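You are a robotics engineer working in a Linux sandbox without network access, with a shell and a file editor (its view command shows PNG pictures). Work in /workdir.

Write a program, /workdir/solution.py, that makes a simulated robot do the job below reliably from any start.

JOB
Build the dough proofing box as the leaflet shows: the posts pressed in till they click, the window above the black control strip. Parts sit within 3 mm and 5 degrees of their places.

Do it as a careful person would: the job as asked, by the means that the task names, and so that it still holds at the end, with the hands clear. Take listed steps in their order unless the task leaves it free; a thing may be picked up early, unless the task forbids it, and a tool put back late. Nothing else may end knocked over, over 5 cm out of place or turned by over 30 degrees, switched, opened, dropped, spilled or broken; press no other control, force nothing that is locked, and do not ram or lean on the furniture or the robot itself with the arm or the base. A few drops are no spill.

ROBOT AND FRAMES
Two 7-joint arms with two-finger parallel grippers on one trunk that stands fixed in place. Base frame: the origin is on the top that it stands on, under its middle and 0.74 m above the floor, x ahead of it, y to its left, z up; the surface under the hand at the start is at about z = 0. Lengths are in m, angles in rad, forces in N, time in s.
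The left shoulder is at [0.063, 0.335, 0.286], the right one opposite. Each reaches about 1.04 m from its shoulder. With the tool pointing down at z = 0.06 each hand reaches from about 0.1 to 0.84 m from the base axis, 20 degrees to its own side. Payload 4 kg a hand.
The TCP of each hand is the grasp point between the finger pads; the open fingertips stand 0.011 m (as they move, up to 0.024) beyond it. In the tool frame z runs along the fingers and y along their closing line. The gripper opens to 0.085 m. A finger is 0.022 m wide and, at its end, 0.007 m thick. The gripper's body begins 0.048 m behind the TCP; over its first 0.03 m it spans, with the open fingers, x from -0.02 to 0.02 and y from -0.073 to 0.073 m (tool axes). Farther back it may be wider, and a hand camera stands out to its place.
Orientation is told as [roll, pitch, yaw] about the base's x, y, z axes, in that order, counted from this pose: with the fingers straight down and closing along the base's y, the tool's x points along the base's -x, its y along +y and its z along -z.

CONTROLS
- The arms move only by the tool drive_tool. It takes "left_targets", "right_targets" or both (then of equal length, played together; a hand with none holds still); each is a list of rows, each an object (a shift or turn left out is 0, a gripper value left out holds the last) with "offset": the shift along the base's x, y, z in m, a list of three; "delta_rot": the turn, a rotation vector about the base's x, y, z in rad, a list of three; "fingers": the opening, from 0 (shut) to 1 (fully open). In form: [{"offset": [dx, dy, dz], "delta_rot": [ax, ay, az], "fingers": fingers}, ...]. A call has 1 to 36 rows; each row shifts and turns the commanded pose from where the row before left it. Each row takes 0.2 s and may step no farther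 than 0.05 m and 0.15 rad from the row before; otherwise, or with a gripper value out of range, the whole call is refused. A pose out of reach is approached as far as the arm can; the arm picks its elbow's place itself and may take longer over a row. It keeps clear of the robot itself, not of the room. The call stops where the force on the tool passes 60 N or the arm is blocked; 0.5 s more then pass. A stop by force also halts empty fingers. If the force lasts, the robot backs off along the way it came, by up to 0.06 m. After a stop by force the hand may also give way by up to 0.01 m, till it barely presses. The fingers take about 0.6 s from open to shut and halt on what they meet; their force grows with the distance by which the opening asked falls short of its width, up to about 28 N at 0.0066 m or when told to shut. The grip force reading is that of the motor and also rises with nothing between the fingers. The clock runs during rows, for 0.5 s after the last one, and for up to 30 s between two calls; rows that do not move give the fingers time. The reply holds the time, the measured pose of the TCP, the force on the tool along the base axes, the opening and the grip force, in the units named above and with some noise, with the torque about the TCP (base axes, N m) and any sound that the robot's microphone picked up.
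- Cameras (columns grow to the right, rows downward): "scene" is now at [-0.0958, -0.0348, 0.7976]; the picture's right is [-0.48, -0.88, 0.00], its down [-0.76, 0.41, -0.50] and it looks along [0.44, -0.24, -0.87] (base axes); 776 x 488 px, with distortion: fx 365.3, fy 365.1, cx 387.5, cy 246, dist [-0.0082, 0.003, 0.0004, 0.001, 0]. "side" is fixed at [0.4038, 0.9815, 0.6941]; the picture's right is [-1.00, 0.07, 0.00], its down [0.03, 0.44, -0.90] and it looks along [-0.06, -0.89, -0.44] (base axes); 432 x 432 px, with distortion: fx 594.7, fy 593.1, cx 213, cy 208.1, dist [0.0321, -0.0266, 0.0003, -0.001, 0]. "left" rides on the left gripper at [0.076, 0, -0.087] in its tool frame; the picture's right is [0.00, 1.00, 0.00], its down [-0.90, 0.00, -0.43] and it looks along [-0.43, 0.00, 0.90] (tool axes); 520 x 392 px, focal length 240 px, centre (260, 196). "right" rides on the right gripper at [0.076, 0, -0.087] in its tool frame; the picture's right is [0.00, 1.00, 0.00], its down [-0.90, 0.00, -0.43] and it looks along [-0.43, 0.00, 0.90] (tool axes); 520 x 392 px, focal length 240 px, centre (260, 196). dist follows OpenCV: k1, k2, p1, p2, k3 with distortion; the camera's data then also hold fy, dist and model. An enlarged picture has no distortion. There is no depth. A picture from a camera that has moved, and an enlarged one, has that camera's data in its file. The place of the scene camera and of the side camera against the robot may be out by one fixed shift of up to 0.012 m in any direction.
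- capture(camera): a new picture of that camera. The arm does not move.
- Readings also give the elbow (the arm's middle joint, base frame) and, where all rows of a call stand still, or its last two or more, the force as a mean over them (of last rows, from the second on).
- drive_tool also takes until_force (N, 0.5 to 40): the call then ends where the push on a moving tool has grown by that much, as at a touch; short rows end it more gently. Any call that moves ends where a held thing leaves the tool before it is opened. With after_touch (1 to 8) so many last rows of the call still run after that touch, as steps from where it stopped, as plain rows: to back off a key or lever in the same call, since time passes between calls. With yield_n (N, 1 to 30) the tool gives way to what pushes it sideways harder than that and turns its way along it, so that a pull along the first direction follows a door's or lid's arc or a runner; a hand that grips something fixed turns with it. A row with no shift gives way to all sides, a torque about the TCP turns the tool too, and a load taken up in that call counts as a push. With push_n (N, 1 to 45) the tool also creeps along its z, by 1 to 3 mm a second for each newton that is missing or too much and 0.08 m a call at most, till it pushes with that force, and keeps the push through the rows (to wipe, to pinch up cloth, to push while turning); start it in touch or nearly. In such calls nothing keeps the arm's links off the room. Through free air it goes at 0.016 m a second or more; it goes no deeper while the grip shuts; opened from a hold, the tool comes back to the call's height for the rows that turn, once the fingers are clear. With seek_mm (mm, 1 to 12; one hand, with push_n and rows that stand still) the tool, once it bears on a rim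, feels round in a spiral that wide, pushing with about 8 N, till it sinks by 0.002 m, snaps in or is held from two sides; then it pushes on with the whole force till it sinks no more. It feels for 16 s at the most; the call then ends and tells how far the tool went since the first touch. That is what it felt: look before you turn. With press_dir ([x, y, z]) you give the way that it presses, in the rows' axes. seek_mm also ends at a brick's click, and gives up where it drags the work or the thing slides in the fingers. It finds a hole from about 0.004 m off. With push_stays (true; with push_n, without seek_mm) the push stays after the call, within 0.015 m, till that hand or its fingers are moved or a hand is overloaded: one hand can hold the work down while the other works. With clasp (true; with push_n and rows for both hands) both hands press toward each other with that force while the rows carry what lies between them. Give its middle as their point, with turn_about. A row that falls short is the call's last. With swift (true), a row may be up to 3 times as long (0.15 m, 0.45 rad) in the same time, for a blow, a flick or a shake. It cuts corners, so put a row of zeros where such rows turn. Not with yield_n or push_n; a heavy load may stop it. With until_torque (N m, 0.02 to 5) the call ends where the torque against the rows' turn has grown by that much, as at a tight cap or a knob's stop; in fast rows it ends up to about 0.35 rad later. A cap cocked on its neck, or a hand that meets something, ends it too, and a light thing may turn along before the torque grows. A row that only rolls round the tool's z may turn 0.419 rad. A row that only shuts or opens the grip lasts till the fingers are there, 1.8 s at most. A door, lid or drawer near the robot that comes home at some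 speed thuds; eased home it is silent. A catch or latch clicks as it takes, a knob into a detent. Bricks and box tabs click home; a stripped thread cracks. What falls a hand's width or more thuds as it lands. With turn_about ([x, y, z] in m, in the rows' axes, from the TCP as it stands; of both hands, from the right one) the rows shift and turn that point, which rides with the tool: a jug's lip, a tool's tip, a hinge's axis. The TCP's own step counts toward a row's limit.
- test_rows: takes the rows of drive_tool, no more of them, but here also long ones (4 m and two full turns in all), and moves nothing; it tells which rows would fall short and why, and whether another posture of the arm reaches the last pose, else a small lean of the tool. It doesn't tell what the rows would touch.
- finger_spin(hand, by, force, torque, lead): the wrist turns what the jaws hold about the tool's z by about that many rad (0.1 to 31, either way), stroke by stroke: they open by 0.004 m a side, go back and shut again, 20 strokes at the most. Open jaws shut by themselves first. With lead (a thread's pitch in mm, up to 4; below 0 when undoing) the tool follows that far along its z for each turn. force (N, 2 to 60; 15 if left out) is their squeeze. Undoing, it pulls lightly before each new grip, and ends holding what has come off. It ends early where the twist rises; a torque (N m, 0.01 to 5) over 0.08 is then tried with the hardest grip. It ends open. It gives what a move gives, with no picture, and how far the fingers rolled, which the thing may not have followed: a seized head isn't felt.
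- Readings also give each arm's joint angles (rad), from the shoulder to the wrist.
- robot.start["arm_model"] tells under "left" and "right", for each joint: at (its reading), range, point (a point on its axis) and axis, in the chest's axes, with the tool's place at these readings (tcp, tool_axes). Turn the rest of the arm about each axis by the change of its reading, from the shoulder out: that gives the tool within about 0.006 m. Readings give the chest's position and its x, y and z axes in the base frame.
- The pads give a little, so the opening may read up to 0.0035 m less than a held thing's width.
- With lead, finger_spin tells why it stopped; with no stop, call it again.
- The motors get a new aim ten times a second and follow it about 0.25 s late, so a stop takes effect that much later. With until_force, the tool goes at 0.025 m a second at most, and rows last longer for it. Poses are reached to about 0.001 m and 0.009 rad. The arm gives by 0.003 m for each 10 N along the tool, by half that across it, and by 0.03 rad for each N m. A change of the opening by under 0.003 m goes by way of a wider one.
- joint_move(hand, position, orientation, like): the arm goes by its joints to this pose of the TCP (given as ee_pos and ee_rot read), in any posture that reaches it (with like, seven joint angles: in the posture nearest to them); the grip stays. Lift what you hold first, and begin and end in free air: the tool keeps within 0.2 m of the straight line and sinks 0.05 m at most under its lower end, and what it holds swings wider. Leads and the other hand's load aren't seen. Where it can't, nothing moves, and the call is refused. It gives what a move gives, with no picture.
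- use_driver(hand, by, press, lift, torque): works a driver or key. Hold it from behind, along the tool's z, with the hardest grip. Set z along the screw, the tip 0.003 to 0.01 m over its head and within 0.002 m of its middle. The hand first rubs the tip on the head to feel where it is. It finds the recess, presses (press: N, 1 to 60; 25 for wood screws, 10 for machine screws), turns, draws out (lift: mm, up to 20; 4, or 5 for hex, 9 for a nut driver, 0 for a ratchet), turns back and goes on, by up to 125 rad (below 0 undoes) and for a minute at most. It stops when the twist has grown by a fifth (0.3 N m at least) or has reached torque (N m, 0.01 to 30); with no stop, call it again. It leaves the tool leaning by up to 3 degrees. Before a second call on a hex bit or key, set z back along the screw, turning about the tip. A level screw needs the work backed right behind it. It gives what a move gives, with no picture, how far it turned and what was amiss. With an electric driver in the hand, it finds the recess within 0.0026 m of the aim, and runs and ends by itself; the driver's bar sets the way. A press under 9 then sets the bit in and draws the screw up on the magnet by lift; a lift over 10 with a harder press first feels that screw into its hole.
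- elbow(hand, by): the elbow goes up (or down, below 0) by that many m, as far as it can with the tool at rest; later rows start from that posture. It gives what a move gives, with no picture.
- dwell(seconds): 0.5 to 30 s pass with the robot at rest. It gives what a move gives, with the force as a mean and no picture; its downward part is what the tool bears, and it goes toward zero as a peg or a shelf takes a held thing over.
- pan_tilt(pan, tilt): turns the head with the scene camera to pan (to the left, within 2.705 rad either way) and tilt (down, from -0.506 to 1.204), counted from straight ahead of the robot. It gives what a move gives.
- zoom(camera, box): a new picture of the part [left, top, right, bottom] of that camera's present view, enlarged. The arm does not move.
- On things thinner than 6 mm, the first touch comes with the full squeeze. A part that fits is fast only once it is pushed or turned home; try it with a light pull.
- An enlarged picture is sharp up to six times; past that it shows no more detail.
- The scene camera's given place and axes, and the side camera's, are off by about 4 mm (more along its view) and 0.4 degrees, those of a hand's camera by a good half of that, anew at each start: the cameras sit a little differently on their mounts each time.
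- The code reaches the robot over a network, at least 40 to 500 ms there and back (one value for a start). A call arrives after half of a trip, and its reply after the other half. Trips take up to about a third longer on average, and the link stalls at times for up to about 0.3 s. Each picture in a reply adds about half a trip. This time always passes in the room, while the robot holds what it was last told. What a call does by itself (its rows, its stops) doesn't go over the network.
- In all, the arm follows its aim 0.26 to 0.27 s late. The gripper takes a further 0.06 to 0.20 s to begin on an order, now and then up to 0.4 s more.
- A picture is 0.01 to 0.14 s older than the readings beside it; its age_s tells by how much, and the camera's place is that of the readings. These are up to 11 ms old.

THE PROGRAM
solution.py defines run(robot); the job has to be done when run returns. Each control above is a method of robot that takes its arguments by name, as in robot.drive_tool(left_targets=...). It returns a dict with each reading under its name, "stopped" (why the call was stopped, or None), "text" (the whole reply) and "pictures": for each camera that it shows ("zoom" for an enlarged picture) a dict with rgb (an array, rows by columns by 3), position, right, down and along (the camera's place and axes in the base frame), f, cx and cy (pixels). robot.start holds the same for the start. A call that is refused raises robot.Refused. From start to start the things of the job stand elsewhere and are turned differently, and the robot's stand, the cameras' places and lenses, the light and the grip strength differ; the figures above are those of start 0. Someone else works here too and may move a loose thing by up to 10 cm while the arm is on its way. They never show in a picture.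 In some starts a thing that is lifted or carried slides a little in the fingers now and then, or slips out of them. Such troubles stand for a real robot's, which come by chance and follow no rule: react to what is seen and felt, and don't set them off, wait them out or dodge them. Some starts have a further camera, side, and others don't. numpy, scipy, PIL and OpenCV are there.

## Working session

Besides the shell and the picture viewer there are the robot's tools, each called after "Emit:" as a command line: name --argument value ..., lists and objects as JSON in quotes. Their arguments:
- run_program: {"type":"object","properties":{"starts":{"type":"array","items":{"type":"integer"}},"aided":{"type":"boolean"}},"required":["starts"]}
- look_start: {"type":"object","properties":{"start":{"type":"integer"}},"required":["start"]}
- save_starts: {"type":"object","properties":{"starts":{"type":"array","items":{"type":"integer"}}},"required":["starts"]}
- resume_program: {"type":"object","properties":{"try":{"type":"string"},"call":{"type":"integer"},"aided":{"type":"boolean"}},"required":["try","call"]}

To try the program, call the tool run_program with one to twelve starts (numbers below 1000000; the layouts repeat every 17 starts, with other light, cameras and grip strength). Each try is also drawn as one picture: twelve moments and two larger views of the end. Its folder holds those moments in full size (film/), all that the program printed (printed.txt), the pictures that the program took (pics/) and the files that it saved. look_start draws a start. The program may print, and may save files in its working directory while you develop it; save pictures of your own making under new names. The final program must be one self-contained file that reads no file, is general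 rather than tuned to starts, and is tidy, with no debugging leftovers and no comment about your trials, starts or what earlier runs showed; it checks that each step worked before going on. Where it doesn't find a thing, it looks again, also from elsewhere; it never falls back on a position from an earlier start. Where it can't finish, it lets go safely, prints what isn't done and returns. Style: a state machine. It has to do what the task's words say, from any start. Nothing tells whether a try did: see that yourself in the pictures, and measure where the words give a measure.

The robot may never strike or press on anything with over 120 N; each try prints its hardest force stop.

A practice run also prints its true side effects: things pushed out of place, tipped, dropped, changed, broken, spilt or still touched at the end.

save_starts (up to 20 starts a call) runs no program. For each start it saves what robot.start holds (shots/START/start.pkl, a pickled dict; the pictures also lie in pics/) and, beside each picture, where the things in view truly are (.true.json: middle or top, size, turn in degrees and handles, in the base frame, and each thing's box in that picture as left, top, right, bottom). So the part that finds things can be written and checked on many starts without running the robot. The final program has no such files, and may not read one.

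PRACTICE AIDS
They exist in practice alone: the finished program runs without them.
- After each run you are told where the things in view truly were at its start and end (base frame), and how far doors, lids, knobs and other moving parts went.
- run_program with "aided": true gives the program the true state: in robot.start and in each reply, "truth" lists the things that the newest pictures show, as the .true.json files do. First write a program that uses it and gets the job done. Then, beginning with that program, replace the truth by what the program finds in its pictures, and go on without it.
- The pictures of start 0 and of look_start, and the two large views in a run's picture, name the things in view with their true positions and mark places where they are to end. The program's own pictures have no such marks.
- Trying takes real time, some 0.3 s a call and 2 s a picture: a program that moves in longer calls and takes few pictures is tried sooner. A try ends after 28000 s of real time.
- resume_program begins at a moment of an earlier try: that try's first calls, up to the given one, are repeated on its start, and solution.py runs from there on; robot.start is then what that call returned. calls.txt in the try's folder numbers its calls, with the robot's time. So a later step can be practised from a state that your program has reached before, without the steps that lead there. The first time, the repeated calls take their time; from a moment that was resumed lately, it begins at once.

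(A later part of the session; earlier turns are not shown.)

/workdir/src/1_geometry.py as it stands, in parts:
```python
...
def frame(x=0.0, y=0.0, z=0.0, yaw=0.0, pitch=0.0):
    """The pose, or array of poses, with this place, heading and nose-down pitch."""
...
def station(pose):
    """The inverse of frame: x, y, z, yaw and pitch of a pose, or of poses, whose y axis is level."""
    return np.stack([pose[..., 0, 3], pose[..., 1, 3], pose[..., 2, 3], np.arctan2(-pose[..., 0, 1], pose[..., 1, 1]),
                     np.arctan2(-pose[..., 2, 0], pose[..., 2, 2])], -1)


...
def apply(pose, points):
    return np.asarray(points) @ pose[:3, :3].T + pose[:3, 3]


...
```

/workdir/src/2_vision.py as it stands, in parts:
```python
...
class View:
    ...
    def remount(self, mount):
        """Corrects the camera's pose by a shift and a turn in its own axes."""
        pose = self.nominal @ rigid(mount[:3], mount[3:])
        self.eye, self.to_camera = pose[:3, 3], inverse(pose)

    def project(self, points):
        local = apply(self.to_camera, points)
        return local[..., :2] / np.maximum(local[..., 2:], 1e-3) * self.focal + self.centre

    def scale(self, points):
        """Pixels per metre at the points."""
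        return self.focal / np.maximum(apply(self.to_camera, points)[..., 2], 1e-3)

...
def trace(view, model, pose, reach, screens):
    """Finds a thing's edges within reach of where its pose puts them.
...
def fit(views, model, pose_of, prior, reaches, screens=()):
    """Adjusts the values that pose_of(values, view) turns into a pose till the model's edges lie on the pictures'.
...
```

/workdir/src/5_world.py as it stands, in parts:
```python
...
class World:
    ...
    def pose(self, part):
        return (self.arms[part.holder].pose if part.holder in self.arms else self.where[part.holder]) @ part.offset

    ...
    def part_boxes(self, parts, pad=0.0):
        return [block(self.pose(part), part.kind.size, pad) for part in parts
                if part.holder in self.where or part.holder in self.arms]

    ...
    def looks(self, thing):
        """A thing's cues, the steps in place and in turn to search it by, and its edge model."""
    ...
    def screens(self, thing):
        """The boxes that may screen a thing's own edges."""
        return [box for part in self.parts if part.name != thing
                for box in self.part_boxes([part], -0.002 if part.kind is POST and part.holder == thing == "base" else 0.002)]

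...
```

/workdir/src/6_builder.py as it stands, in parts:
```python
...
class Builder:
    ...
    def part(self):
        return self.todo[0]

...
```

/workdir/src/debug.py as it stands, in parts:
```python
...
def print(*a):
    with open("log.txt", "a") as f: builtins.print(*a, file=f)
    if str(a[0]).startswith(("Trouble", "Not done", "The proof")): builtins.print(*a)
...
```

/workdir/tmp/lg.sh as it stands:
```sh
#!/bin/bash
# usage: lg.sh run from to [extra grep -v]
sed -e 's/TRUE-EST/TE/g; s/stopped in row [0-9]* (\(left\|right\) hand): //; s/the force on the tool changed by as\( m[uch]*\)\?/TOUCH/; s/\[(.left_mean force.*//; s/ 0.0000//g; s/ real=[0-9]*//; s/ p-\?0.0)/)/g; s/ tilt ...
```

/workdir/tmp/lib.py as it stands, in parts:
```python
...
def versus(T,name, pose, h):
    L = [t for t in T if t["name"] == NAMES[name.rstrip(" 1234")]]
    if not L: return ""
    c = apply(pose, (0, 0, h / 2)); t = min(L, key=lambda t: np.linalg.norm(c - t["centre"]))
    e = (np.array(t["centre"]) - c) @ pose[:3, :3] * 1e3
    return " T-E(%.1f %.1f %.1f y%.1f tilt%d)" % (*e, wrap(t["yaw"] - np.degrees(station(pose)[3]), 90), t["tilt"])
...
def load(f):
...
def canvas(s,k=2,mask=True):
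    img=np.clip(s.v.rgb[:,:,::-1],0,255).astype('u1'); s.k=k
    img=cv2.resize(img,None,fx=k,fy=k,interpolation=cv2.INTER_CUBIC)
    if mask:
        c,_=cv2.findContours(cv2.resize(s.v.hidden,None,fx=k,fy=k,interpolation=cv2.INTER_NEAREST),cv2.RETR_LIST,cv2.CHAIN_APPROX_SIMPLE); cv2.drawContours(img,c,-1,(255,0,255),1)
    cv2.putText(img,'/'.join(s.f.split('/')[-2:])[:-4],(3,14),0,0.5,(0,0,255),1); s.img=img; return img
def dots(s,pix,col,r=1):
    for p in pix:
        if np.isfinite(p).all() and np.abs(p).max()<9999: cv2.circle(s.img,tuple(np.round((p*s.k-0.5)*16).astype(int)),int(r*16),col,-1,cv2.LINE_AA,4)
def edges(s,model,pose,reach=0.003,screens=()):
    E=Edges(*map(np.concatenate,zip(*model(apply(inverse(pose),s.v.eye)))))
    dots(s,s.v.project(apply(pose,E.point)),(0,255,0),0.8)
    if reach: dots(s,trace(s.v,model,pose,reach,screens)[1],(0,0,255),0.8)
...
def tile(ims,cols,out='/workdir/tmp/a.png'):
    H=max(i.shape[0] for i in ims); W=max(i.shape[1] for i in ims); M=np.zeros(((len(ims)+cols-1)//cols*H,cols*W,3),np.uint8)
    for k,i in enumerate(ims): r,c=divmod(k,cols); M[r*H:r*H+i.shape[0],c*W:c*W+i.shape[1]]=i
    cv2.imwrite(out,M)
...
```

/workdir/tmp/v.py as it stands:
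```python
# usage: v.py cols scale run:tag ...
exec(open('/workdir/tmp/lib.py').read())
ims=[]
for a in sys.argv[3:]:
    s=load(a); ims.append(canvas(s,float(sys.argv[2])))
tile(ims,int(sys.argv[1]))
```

View /workdir/tmp/a.png

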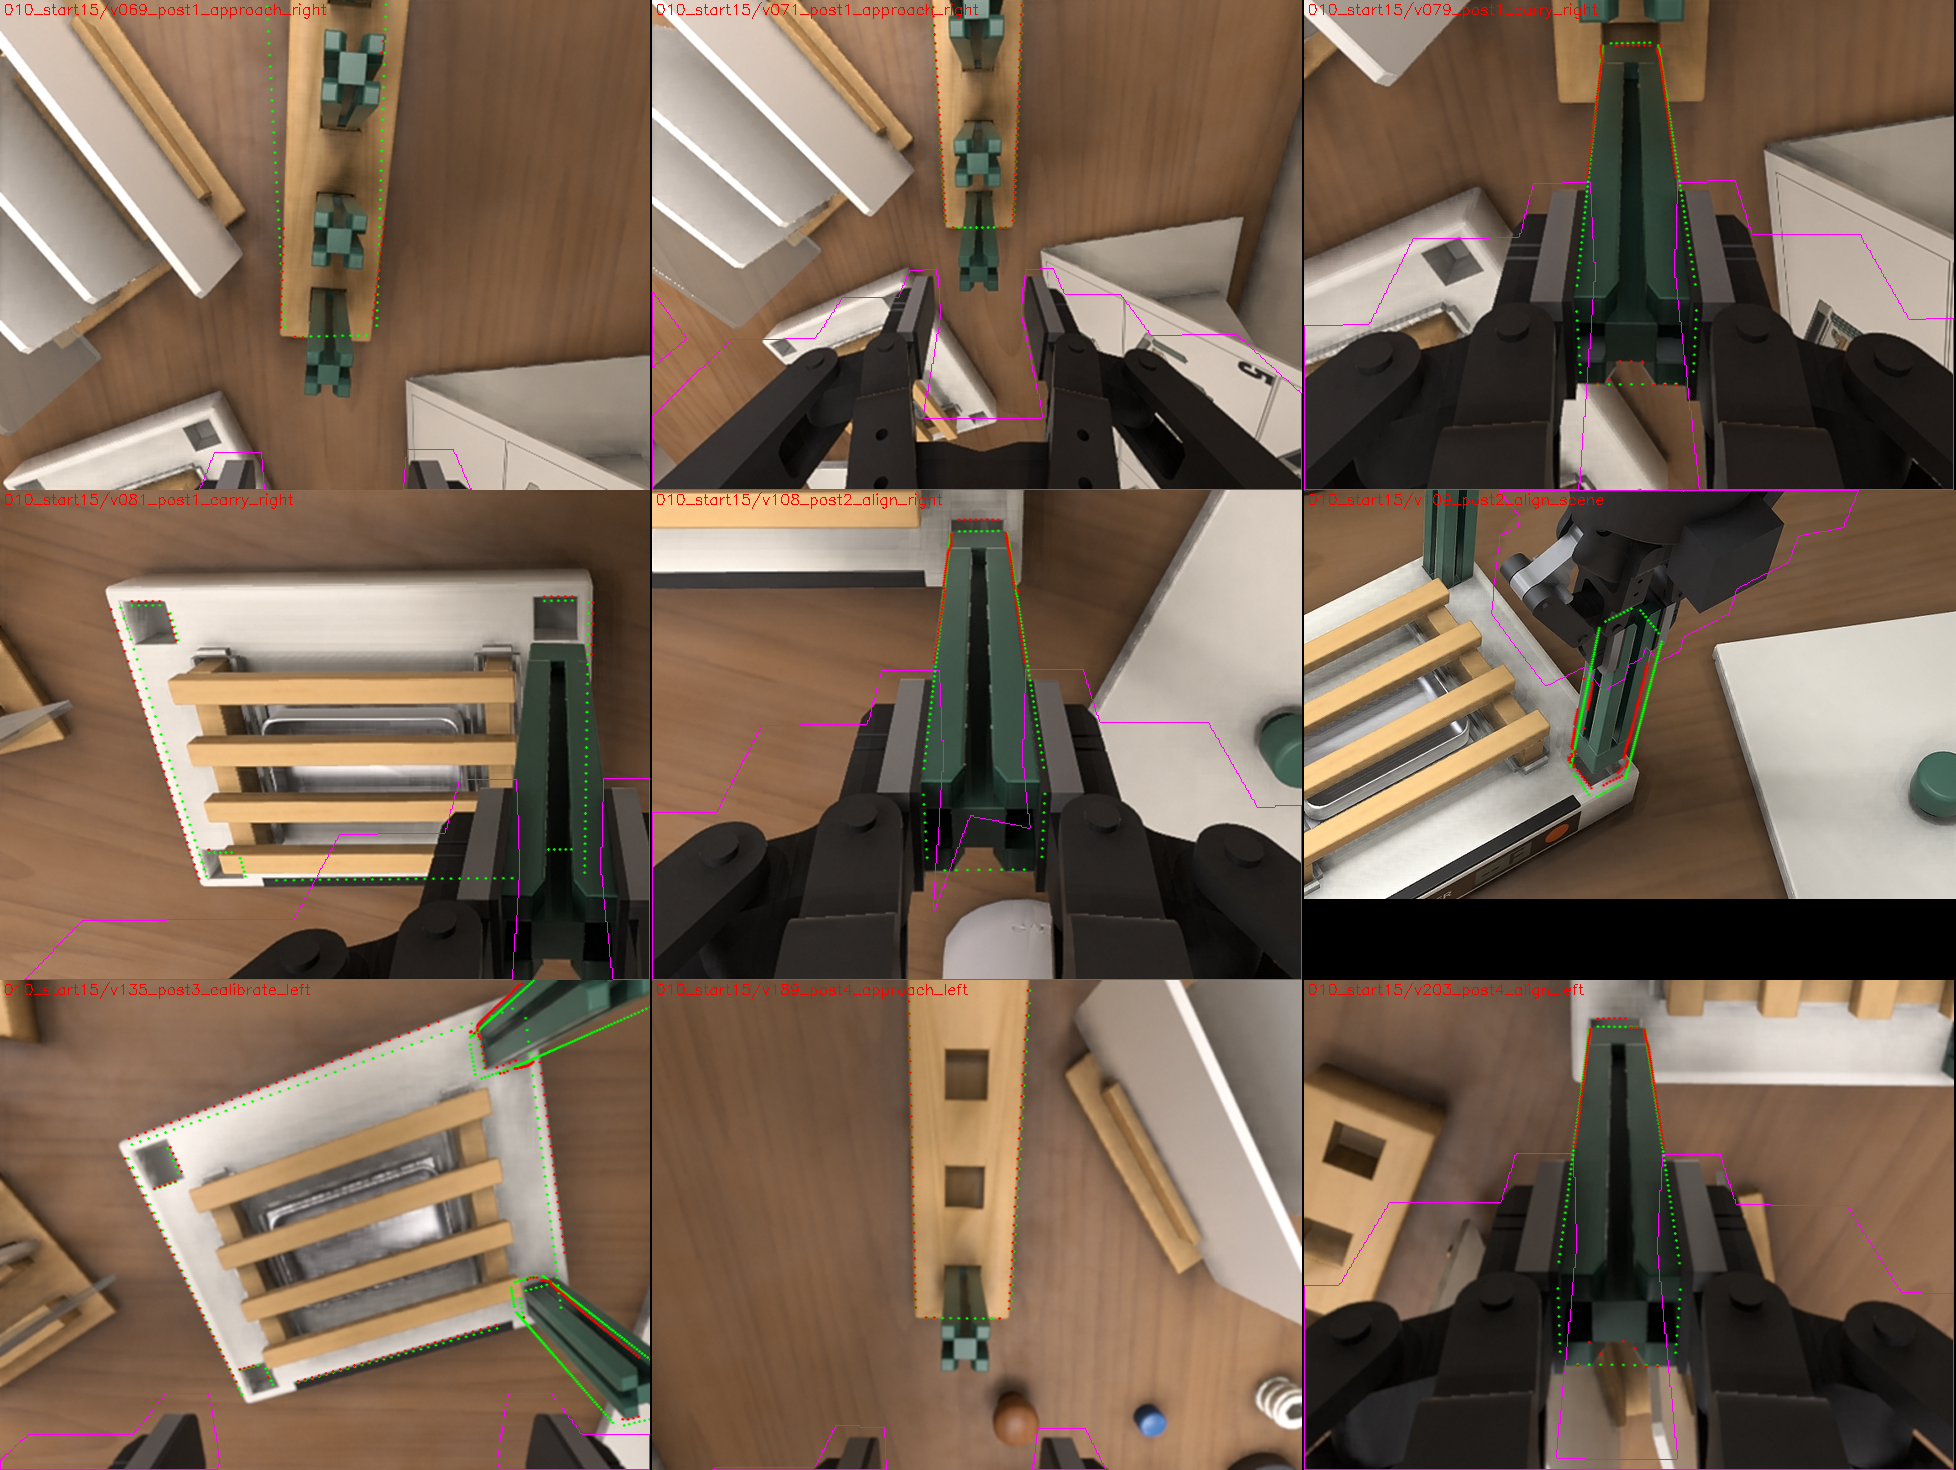

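```bash
cd /workdir && cat > tmp/t.py <<'EOF'
exec(open('/workdir/tmp/lib.py').read())
ims=[]
for a in ('214','228','229','242','254','256','257','318','332'):
    s=load('010_start15:'+a); canvas(s,1.25 if 'scene' not in s.f else 0.84)
    if a in('254',): edges(s,s.w.looks('base')[3],s.w.where['base'],0.003,s.w.screens('base'))
    else: edges(s,s.part.kind.edges,s.w.pose(s.part),0)
    ims.append(s.img)
tile(ims,3)
EOF
python3 tmp/t.py
```

```text
(no output)
```

View /workdir/tmp/a.png

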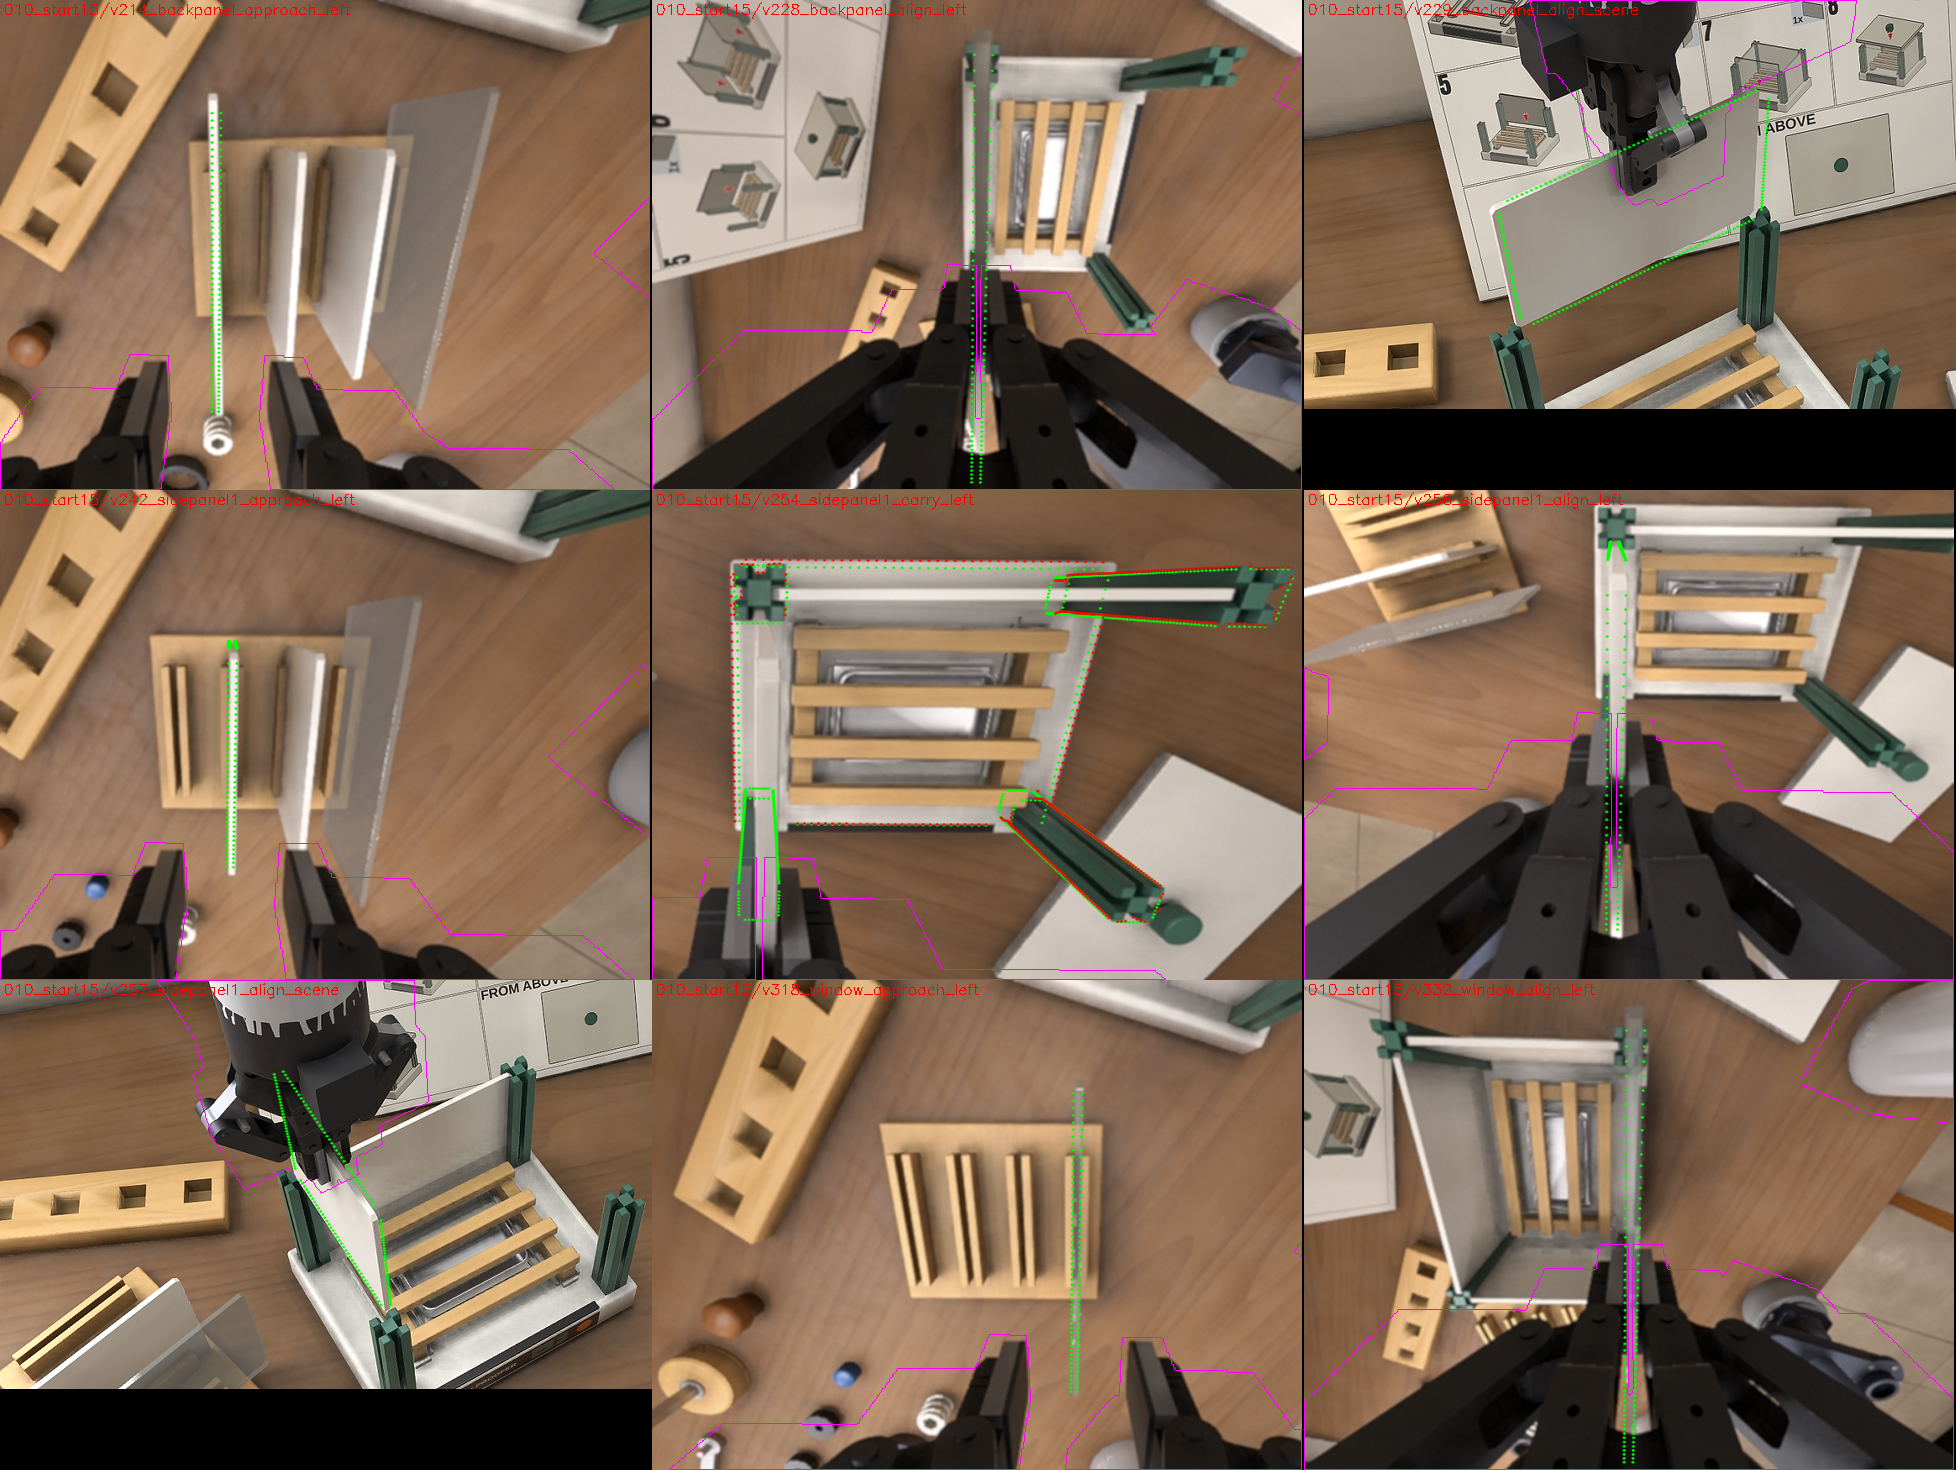

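```bash
cd /workdir && cat > tmp/t.py <<'EOF'
exec(open('/workdir/tmp/lib.py').read())
def bundle(run,cam,free=()):
    SS=[load(f) for f in sorted(glob.glob(f'/workdir/runs/{run}/v*_{cam}.pkl')) if any(k in f for k in('calibrate','check','carry')) and 'lid' not in f]
    base0=SS[-1].w.where['base']; m0=SS[-1].d['mount']; x=np.concatenate([np.zeros(3),m0])
    def pose(x): return base0@frame(x[0],x[1],0,x[2])
    for reach in (0.005,0.002,0.0012):
        T=[]
        for s in SS:
            s.v.remount(x[3:9]); held=[b for p in s.w.parts if p.holder=='base' or p.holder==cam for b in s.w.part_boxes([p],0.003)]
            t=trace(s.v,base_edges,pose(x),reach,held); T.append((*t,s.v.scale(apply(pose(x),t[0]))))
        def res(x,each=False):
            R=[]
            for s,(l,f,n,c,sc) in zip(SS,T):
                s.v.remount(x[3:9]); R.append(((s.v.project(apply(pose(x),l))-f)*n).sum(1)/sc*1e3)
            return R if each else np.concatenate(R)
        x=least_squares(res,x,loss='cauchy',f_scale=reach*250,x_scale=0.001).x
    print(run,cam,'mount',x[3:]*1e3,'was',m0*1e3,versus(SS[0].T,'base',pose(x),0.039))
    for s,r,t in zip(SS,res(x,True),T):
        if len(r)<20: continue
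        s.v.remount(x[3:9]); held=[b for p in s.w.parts if p.holder=='base' or p.holder==cam for b in s.w.part_boxes([p],0.003)]
        f=fit([s.v],base_edges,lambda v,_:pose(x)@frame(v[0],v[1],0,v[2]),(0.01,0.01,0.1),(0.003,0.0014),held)
        print('  ',s.f.split('/')[-1][:-4].ljust(34),len(r),t[3],'mean %.2f rms %.2f'%(r.mean(),np.sqrt((r**2).mean())),np.round(f.values*1e3,1),'age',s.d['shot']['age_s'],np.round(station(s.b.arms[cam].pose),2))
bundle('010_start15','right'); bundle('010_start15','left')
EOF
python3 tmp/t.py
```

```text
010_start15 right mount [-0.359 -1.126 -2.269 -4.447 -3.476 -4.937] was [-0.15  -1.856 -2.556 -6.547 -8.001  9.652]  T-E(0.4 -0.3 0.5 y0.0 tilt0)
   v010_pan_calibrate_right           166 166 mean 0.07 rms 0.16 [-0.1 -0.1 -0.1] age 0.055 [ 0.33 -0.1   0.22 -0.4   0.  ]
   v014_pan_calibrate_right           174 174 mean 0.02 rms 0.14 [-0.1  0.1 -0.6] age 0.053 [ 0.34 -0.12  0.29  0.79 -0.  ]
   v017_pan_calibrate_right           174 174 mean 0.02 rms 0.14 [ 0.1 -0.  -0.1] age 0.027 [ 0.36 -0.13  0.22  1.96  0.  ]
   v031_pan_carry_right               105 105 mean -0.07 rms 0.13 [-0.1 -0.1 -1.3] age 0.056 [ 0.35 -0.11  0.13  1.87 -0.01]
   v041_pan_check_right               157 157 mean 0.00 rms 0.10 [-0.  -0.1 -0.3] age 0.025 [ 0.35 -0.11  0.18  1.87 -0.  ]
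   v056_rack_carry_right              58 58 mean -0.13 rms 0.21 [-0.1  0.2 -0.7] age 0.033 [ 0.35 -0.11  0.14  1.86 -0.  ]
   v066_rack_check_right              145 145 mean -0.04 rms 0.15 [ 0.1 -0.  -0.7] age 0.038 [ 0.35 -0.11  0.22  1.87 -0.01]
   v081_post1_carry_right             51 51 mean 0.10 rms 0.18 [ 0.2 -0.   0.4] age 0.054 [ 0.44 -0.18  0.23  0.3  -0.  ]
   v092_post1_check_right             68 68 mean 0.04 rms 0.14 [0.1 0.2 1.2] age 0.031 [ 0.45 -0.18  0.26  0.3   0.  ]
   v106_post2_carry_right             103 103 mean -0.07 rms 0.15 [-0.1 -0.1  2. ] age 0.035 [ 0.31 -0.22  0.23  0.29 -0.  ]
   v116_post2_carry_right             28 28 mean 0.15 rms 0.20 [-0.1  0.1  2.1] age 0.03 [ 0.31 -0.22  0.19  0.3  -0.  ]
   v118_post2_carry_right             104 104 mean -0.03 rms 0.20 [-0.2  0.2  1.9] age 0.037 [ 0.31 -0.22  0.24  0.3  -0.02]
   v129_post2_check_right             101 101 mean -0.01 rms 0.17 [0.1 0.  1.5] age 0.024 [ 0.31 -0.22  0.27  0.3   0.01]
010_start15 left mount [-1.026  4.399  1.464  3.474 -0.463  1.14 ] was [-1.552  4.489  1.349  3.118  4.033 -9.932]  T-E(-1.2 -0.4 0.5 y0.1 tilt0)
   v135_post3_calibrate_left          137 137 mean 0.01 rms 0.23 [-0.2 -0.2 -0.5] age 0.038 [ 0.33 -0.11  0.22  0.01 -0.  ]
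   v138_post3_calibrate_left          143 143 mean 0.03 rms 0.17 [ 0.1  0.1 -0.5] age 0.026 [ 0.35 -0.1   0.29 -1.18  0.  ]
   v142_post3_calibrate_left          143 143 mean 0.03 rms 0.14 [-0.   0.1 -0.3] age 0.036 [ 0.37 -0.1   0.22 -2.36  0.  ]
   v145_post3_calibrate_left          142 142 mean 0.08 rms 0.24 [-0.1 -0.2  0.5] age 0.055 [ 0.36 -0.1   0.22 -2.36 -0.  ]
   v148_post3_calibrate_left          138 138 mean 0.03 rms 0.12 [-0.   0.1 -0.4] age 0.039 [ 0.34 -0.1   0.29 -1.18 -0.  ]
   v152_post3_calibrate_left          145 145 mean 0.06 rms 0.14 [-0.  -0.1 -0.8] age 0.033 [ 0.33 -0.12  0.22  0.    0.01]
   v155_post3_calibrate_left          145 145 mean 0.08 rms 0.22 [ 0.2  0.1 -0.5] age 0.041 [ 0.33 -0.11  0.22  0.   -0.  ]
   v158_post3_calibrate_left          144 144 mean 0.07 rms 0.23 [0.2 0.1 0.2] age 0.049 [ 0.35 -0.11  0.29 -1.18 -0.  ]
   v162_post3_calibrate_left          143 143 mean 0.00 rms 0.19 [-0.2 -0.1 -0.1] age 0.056 [ 0.36 -0.1   0.22 -2.36  0.01]
   v176_post3_carry_left              91 91 mean -0.08 rms 0.13 [-0.1  0.  -0.2] age 0.031 [ 0.25 -0.04  0.23 -1.25  0.  ]
   v187_post3_check_left              90 90 mean 0.12 rms 0.25 [0.5 0.1 0.7] age 0.032 [ 0.25 -0.05  0.26 -1.25  0.  ]
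   v201_post4_carry_left              81 81 mean 0.09 rms 0.13 [ 0.2 -0.  -0.1] age 0.046 [ 0.38  0.    0.23 -1.25 -0.  ]
   v212_post4_check_left              80 80 mean 0.03 rms 0.08 [-0.1  0.   0. ] age 0.056 [ 0.39 -0.    0.26 -1.24  0.02]
   v226_backpanel_carry_left          67 67 mean 0.01 rms 0.17 [-0.1 -0.2 -0. ] age 0.043 [ 0.42 -0.09  0.27 -1.24 -0.  ]
   v240_backpanel_check_left          101 101 mean -0.04 rms 0.38 [-0.4  0.3  0.8] age 0.04 [ 0.41 -0.09  0.27 -1.25  0.  ]
   v254_sidepanel1_carry_left         86 86 mean -0.01 rms 0.14 [-0.2 -0.  -0.9] age 0.032 [ 0.32 -0.02  0.27  0.32  0.  ]
   v263_sidepanel1_carry_left         86 86 mean -0.31 rms 0.34 [0.3 0.2 0.5] age 0.034 [ 0.32 -0.02  0.27  0.33 -0.01]
   v265_sidepanel1_carry_left         86 86 mean -0.13 rms 0.17 [ 0.1  0.1 -0. ] age 0.038 [ 0.32 -0.02  0.27  0.33 -0.  ]
   v272_sidepanel1_carry_left         86 86 mean -0.24 rms 0.33 [ 0.2 -0.1  0.3] age 0.026 [ 0.32 -0.02  0.27  0.33  0.  ]
   v274_sidepanel1_carry_left         86 86 mean -0.06 rms 0.15 [-0.1  0.  -0.4] age 0.044 [ 0.32 -0.02  0.27  0.32  0.  ]
   v288_sidepanel1_check_left         111 111 mean -0.08 rms 0.28 [-0.  -0.3  3.6] age 0.048 [ 0.32 -0.02  0.27  0.32 -0.  ]
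   v302_sidepanel2_carry_left         63 63 mean -0.04 rms 0.18 [0. 0. 3.] age 0.024 [ 0.38 -0.2   0.28  0.33  0.  ]
   v316_sidepanel2_check_left         89 89 mean -0.12 rms 0.28 [ 0.4 -0.1  2.7] age 0.041 [ 0.38 -0.2   0.27  0.33 -0.  ]
   v355_window_check_left             28 28 mean -0.36 rms 0.42 [ 0.  -0.4  4.7] age 0.026 [ 0.28 -0.13  0.27 -1.24  0.  ]
```

```bash
cd /workdir; tmp/lg.sh 010_start3 71 84; ls runs/010_start3 | grep -A3 rack_align | tr '\n' ' '; ls runs/010_start5 | grep -i "lost\|search" | tr '\n' ' '; python3 tmp/v.py 3 1.0 010_start3:071 010_start3:078 010_start5:027 010_start5:045 010_start5:047 010_start5:048
```

```text
 #75 r (0.3130 0.0253 0.0729 y8.7 p0.3) F [0.3, -0.9, 0.5] op 0.0435 TOUCH 
 over seat -1.0 []
 #76 r (0.3130 0.0253 0.0729 y8.7 p0.3) F [-0.4, -0.4, 0.7] op 0.0555 
 #78 measure base 0.83/120 [-0.1 0. 0. ] TE(0.2 -0.2 0.5 y-0.9)
 #78 find base 0.025 0.43 NO
 #78 find base 0.15 0.49 NO
 placed rack TE(0.5 1.8 149.0 y-0.9)
 plan left grip (0.0000 0.1250 y0.0) seat (-0.0950 -0.0700 0.0140 y-90.0) cost 2.37
#80 t=158 CALIBRATE post 1
 #84 find base 0.025 0.84 (0.3138 0.0252 y7.5) TE(-0.9 -1.0 0.5 y0.5)
v070_rack_align_right.pkl v071_rack_align_scene.pkl v078_rack_check_right.pkl v084_post1_calibrate_left.pkl v087_post1_calibrate_left.pkl v027_pan_lost_right.pkl v029_pan_lost_right.pkl v030_pan_lost_scene.pkl v031_pan_search_scene.pkl v045_pan_lost_right.pkl v047_pan_lost_right.pkl v048_pan_lost_scene.pkl v049_pan_search_scene.pkl v051_pan_search_right.pkl v053_pan_search_right.pkl v056_pan_search_right.pkl v059_pan_search_left.pkl v062_pan_search_right.pkl v066_pan_search_left.pkl v068_pan_search_left.pkl v071_pan_search_left.pkl 
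```

View /workdir/tmp/a.png

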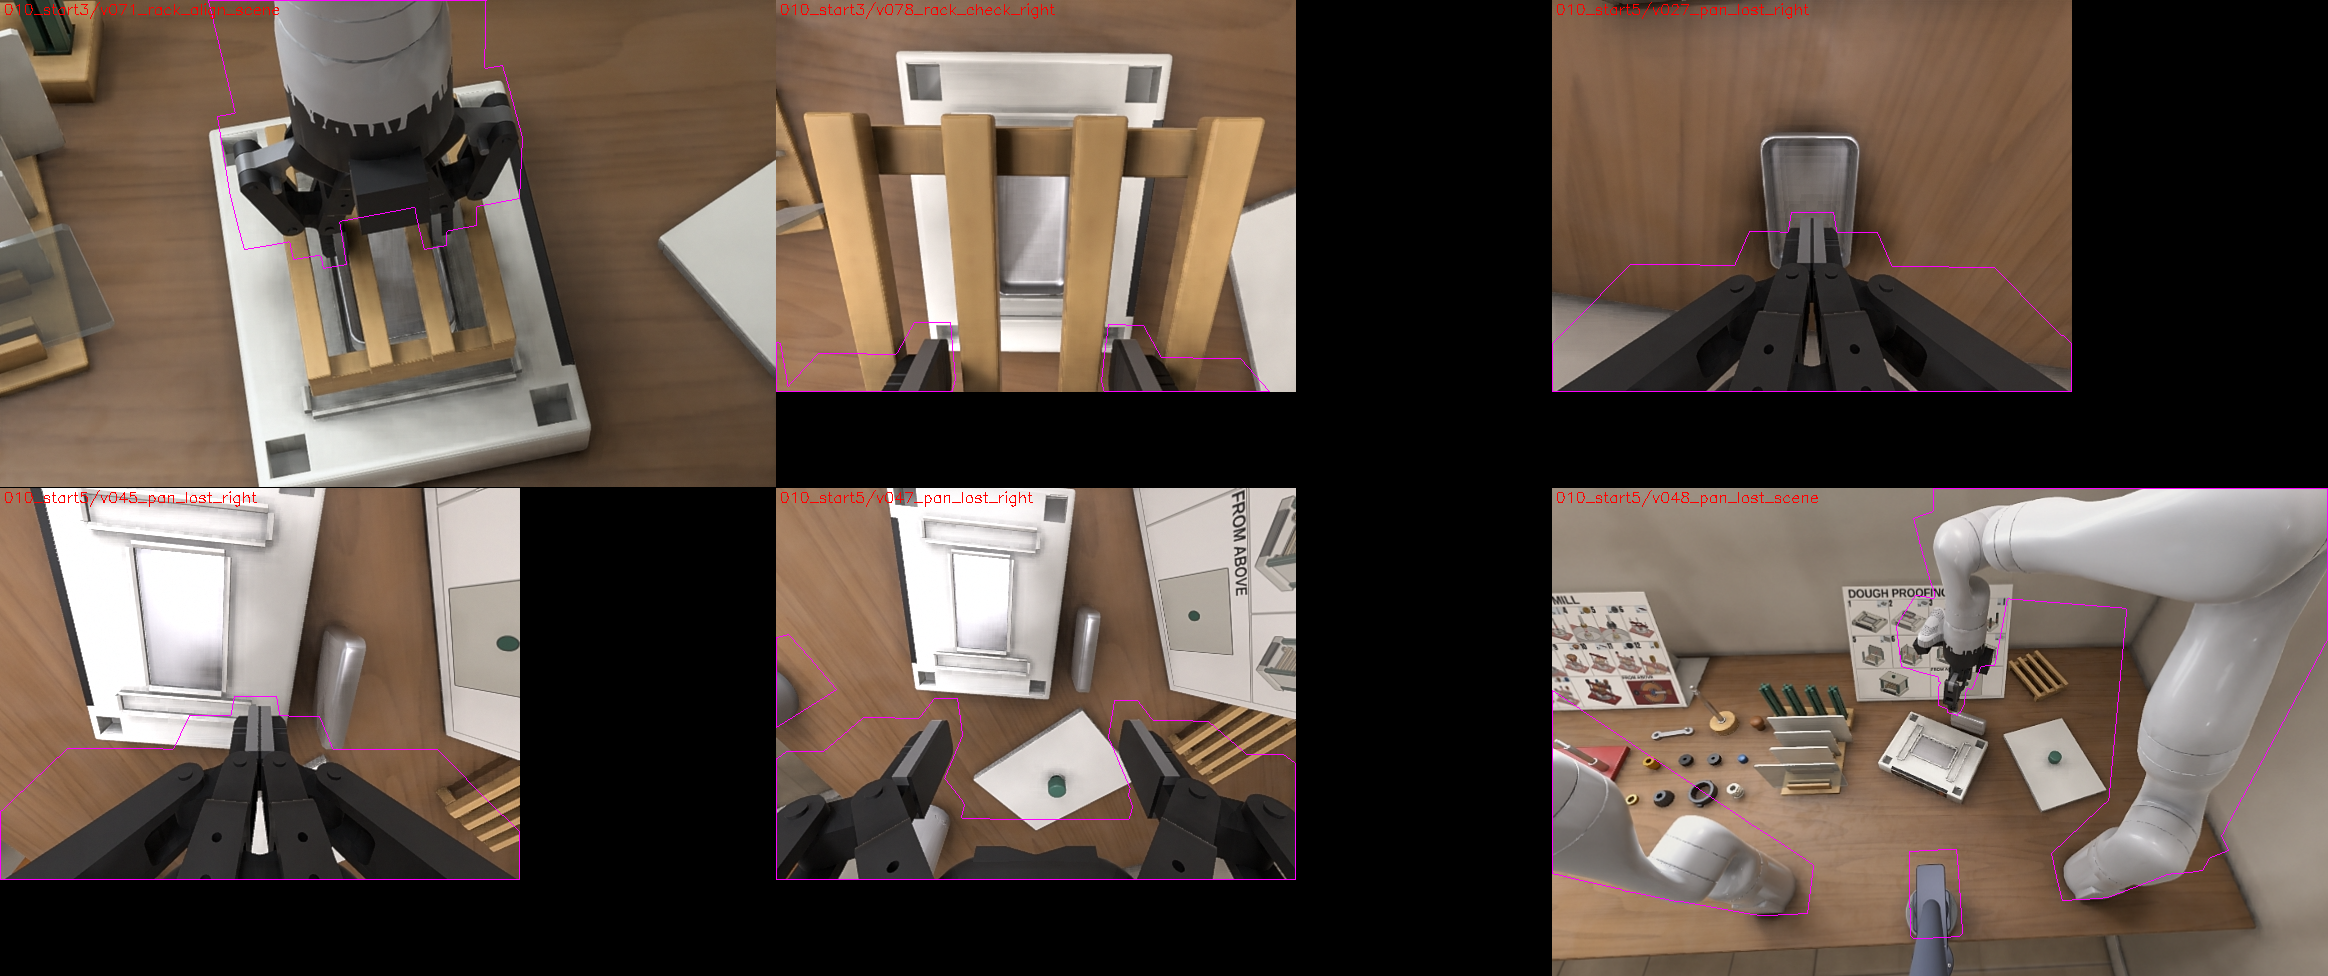

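```bash
cd /workdir && cat > tmp/t.py <<'EOF'
exec(open('/workdir/tmp/lib.py').read())
ims=[]
def rr(hx,hy,r,z):
    P=[]
    for k,(sx,sy) in enumerate(((1,1),(-1,1),(-1,-1),(1,-1))):
        for a in np.linspace(0,np.pi/2,7)+k*np.pi/2: P.append((sx*(hx-r)+r*np.cos(a),sy*(hy-r)+r*np.sin(a),z))
    return np.array(P)
for a in ('010_start15:021','010_start15:029','010_start9:031','010_start9:035','010_start3:045','010_start15:033'):
    s=load(a); canvas(s,2.6,False); p=s.w.pose(s.part)
    if s.part.holder in s.b.arms:
        T=[t for t in s.T if t['name']=='water pan'][0]; p[2,3]=T['centre'][2]-0.008
    dots(s,s.v.project(apply(p,rr(0.0475,0.028,0.009,0.016))),(0,255,0),1.2); dots(s,s.v.project(apply(p,rr(0.046,0.0265,0.009,0.0))),(0,0,255),1.2)
    c=(s.v.project(apply(p,[[0.036,0,0.016]]))[0]*2.6).astype(int); ims.append(s.img[max(c[1]-150,0):c[1]+170,max(c[0]-320,0):c[0]+320])
tile(ims,3)
EOF
python3 tmp/t.py
```

```text
(no output)
```

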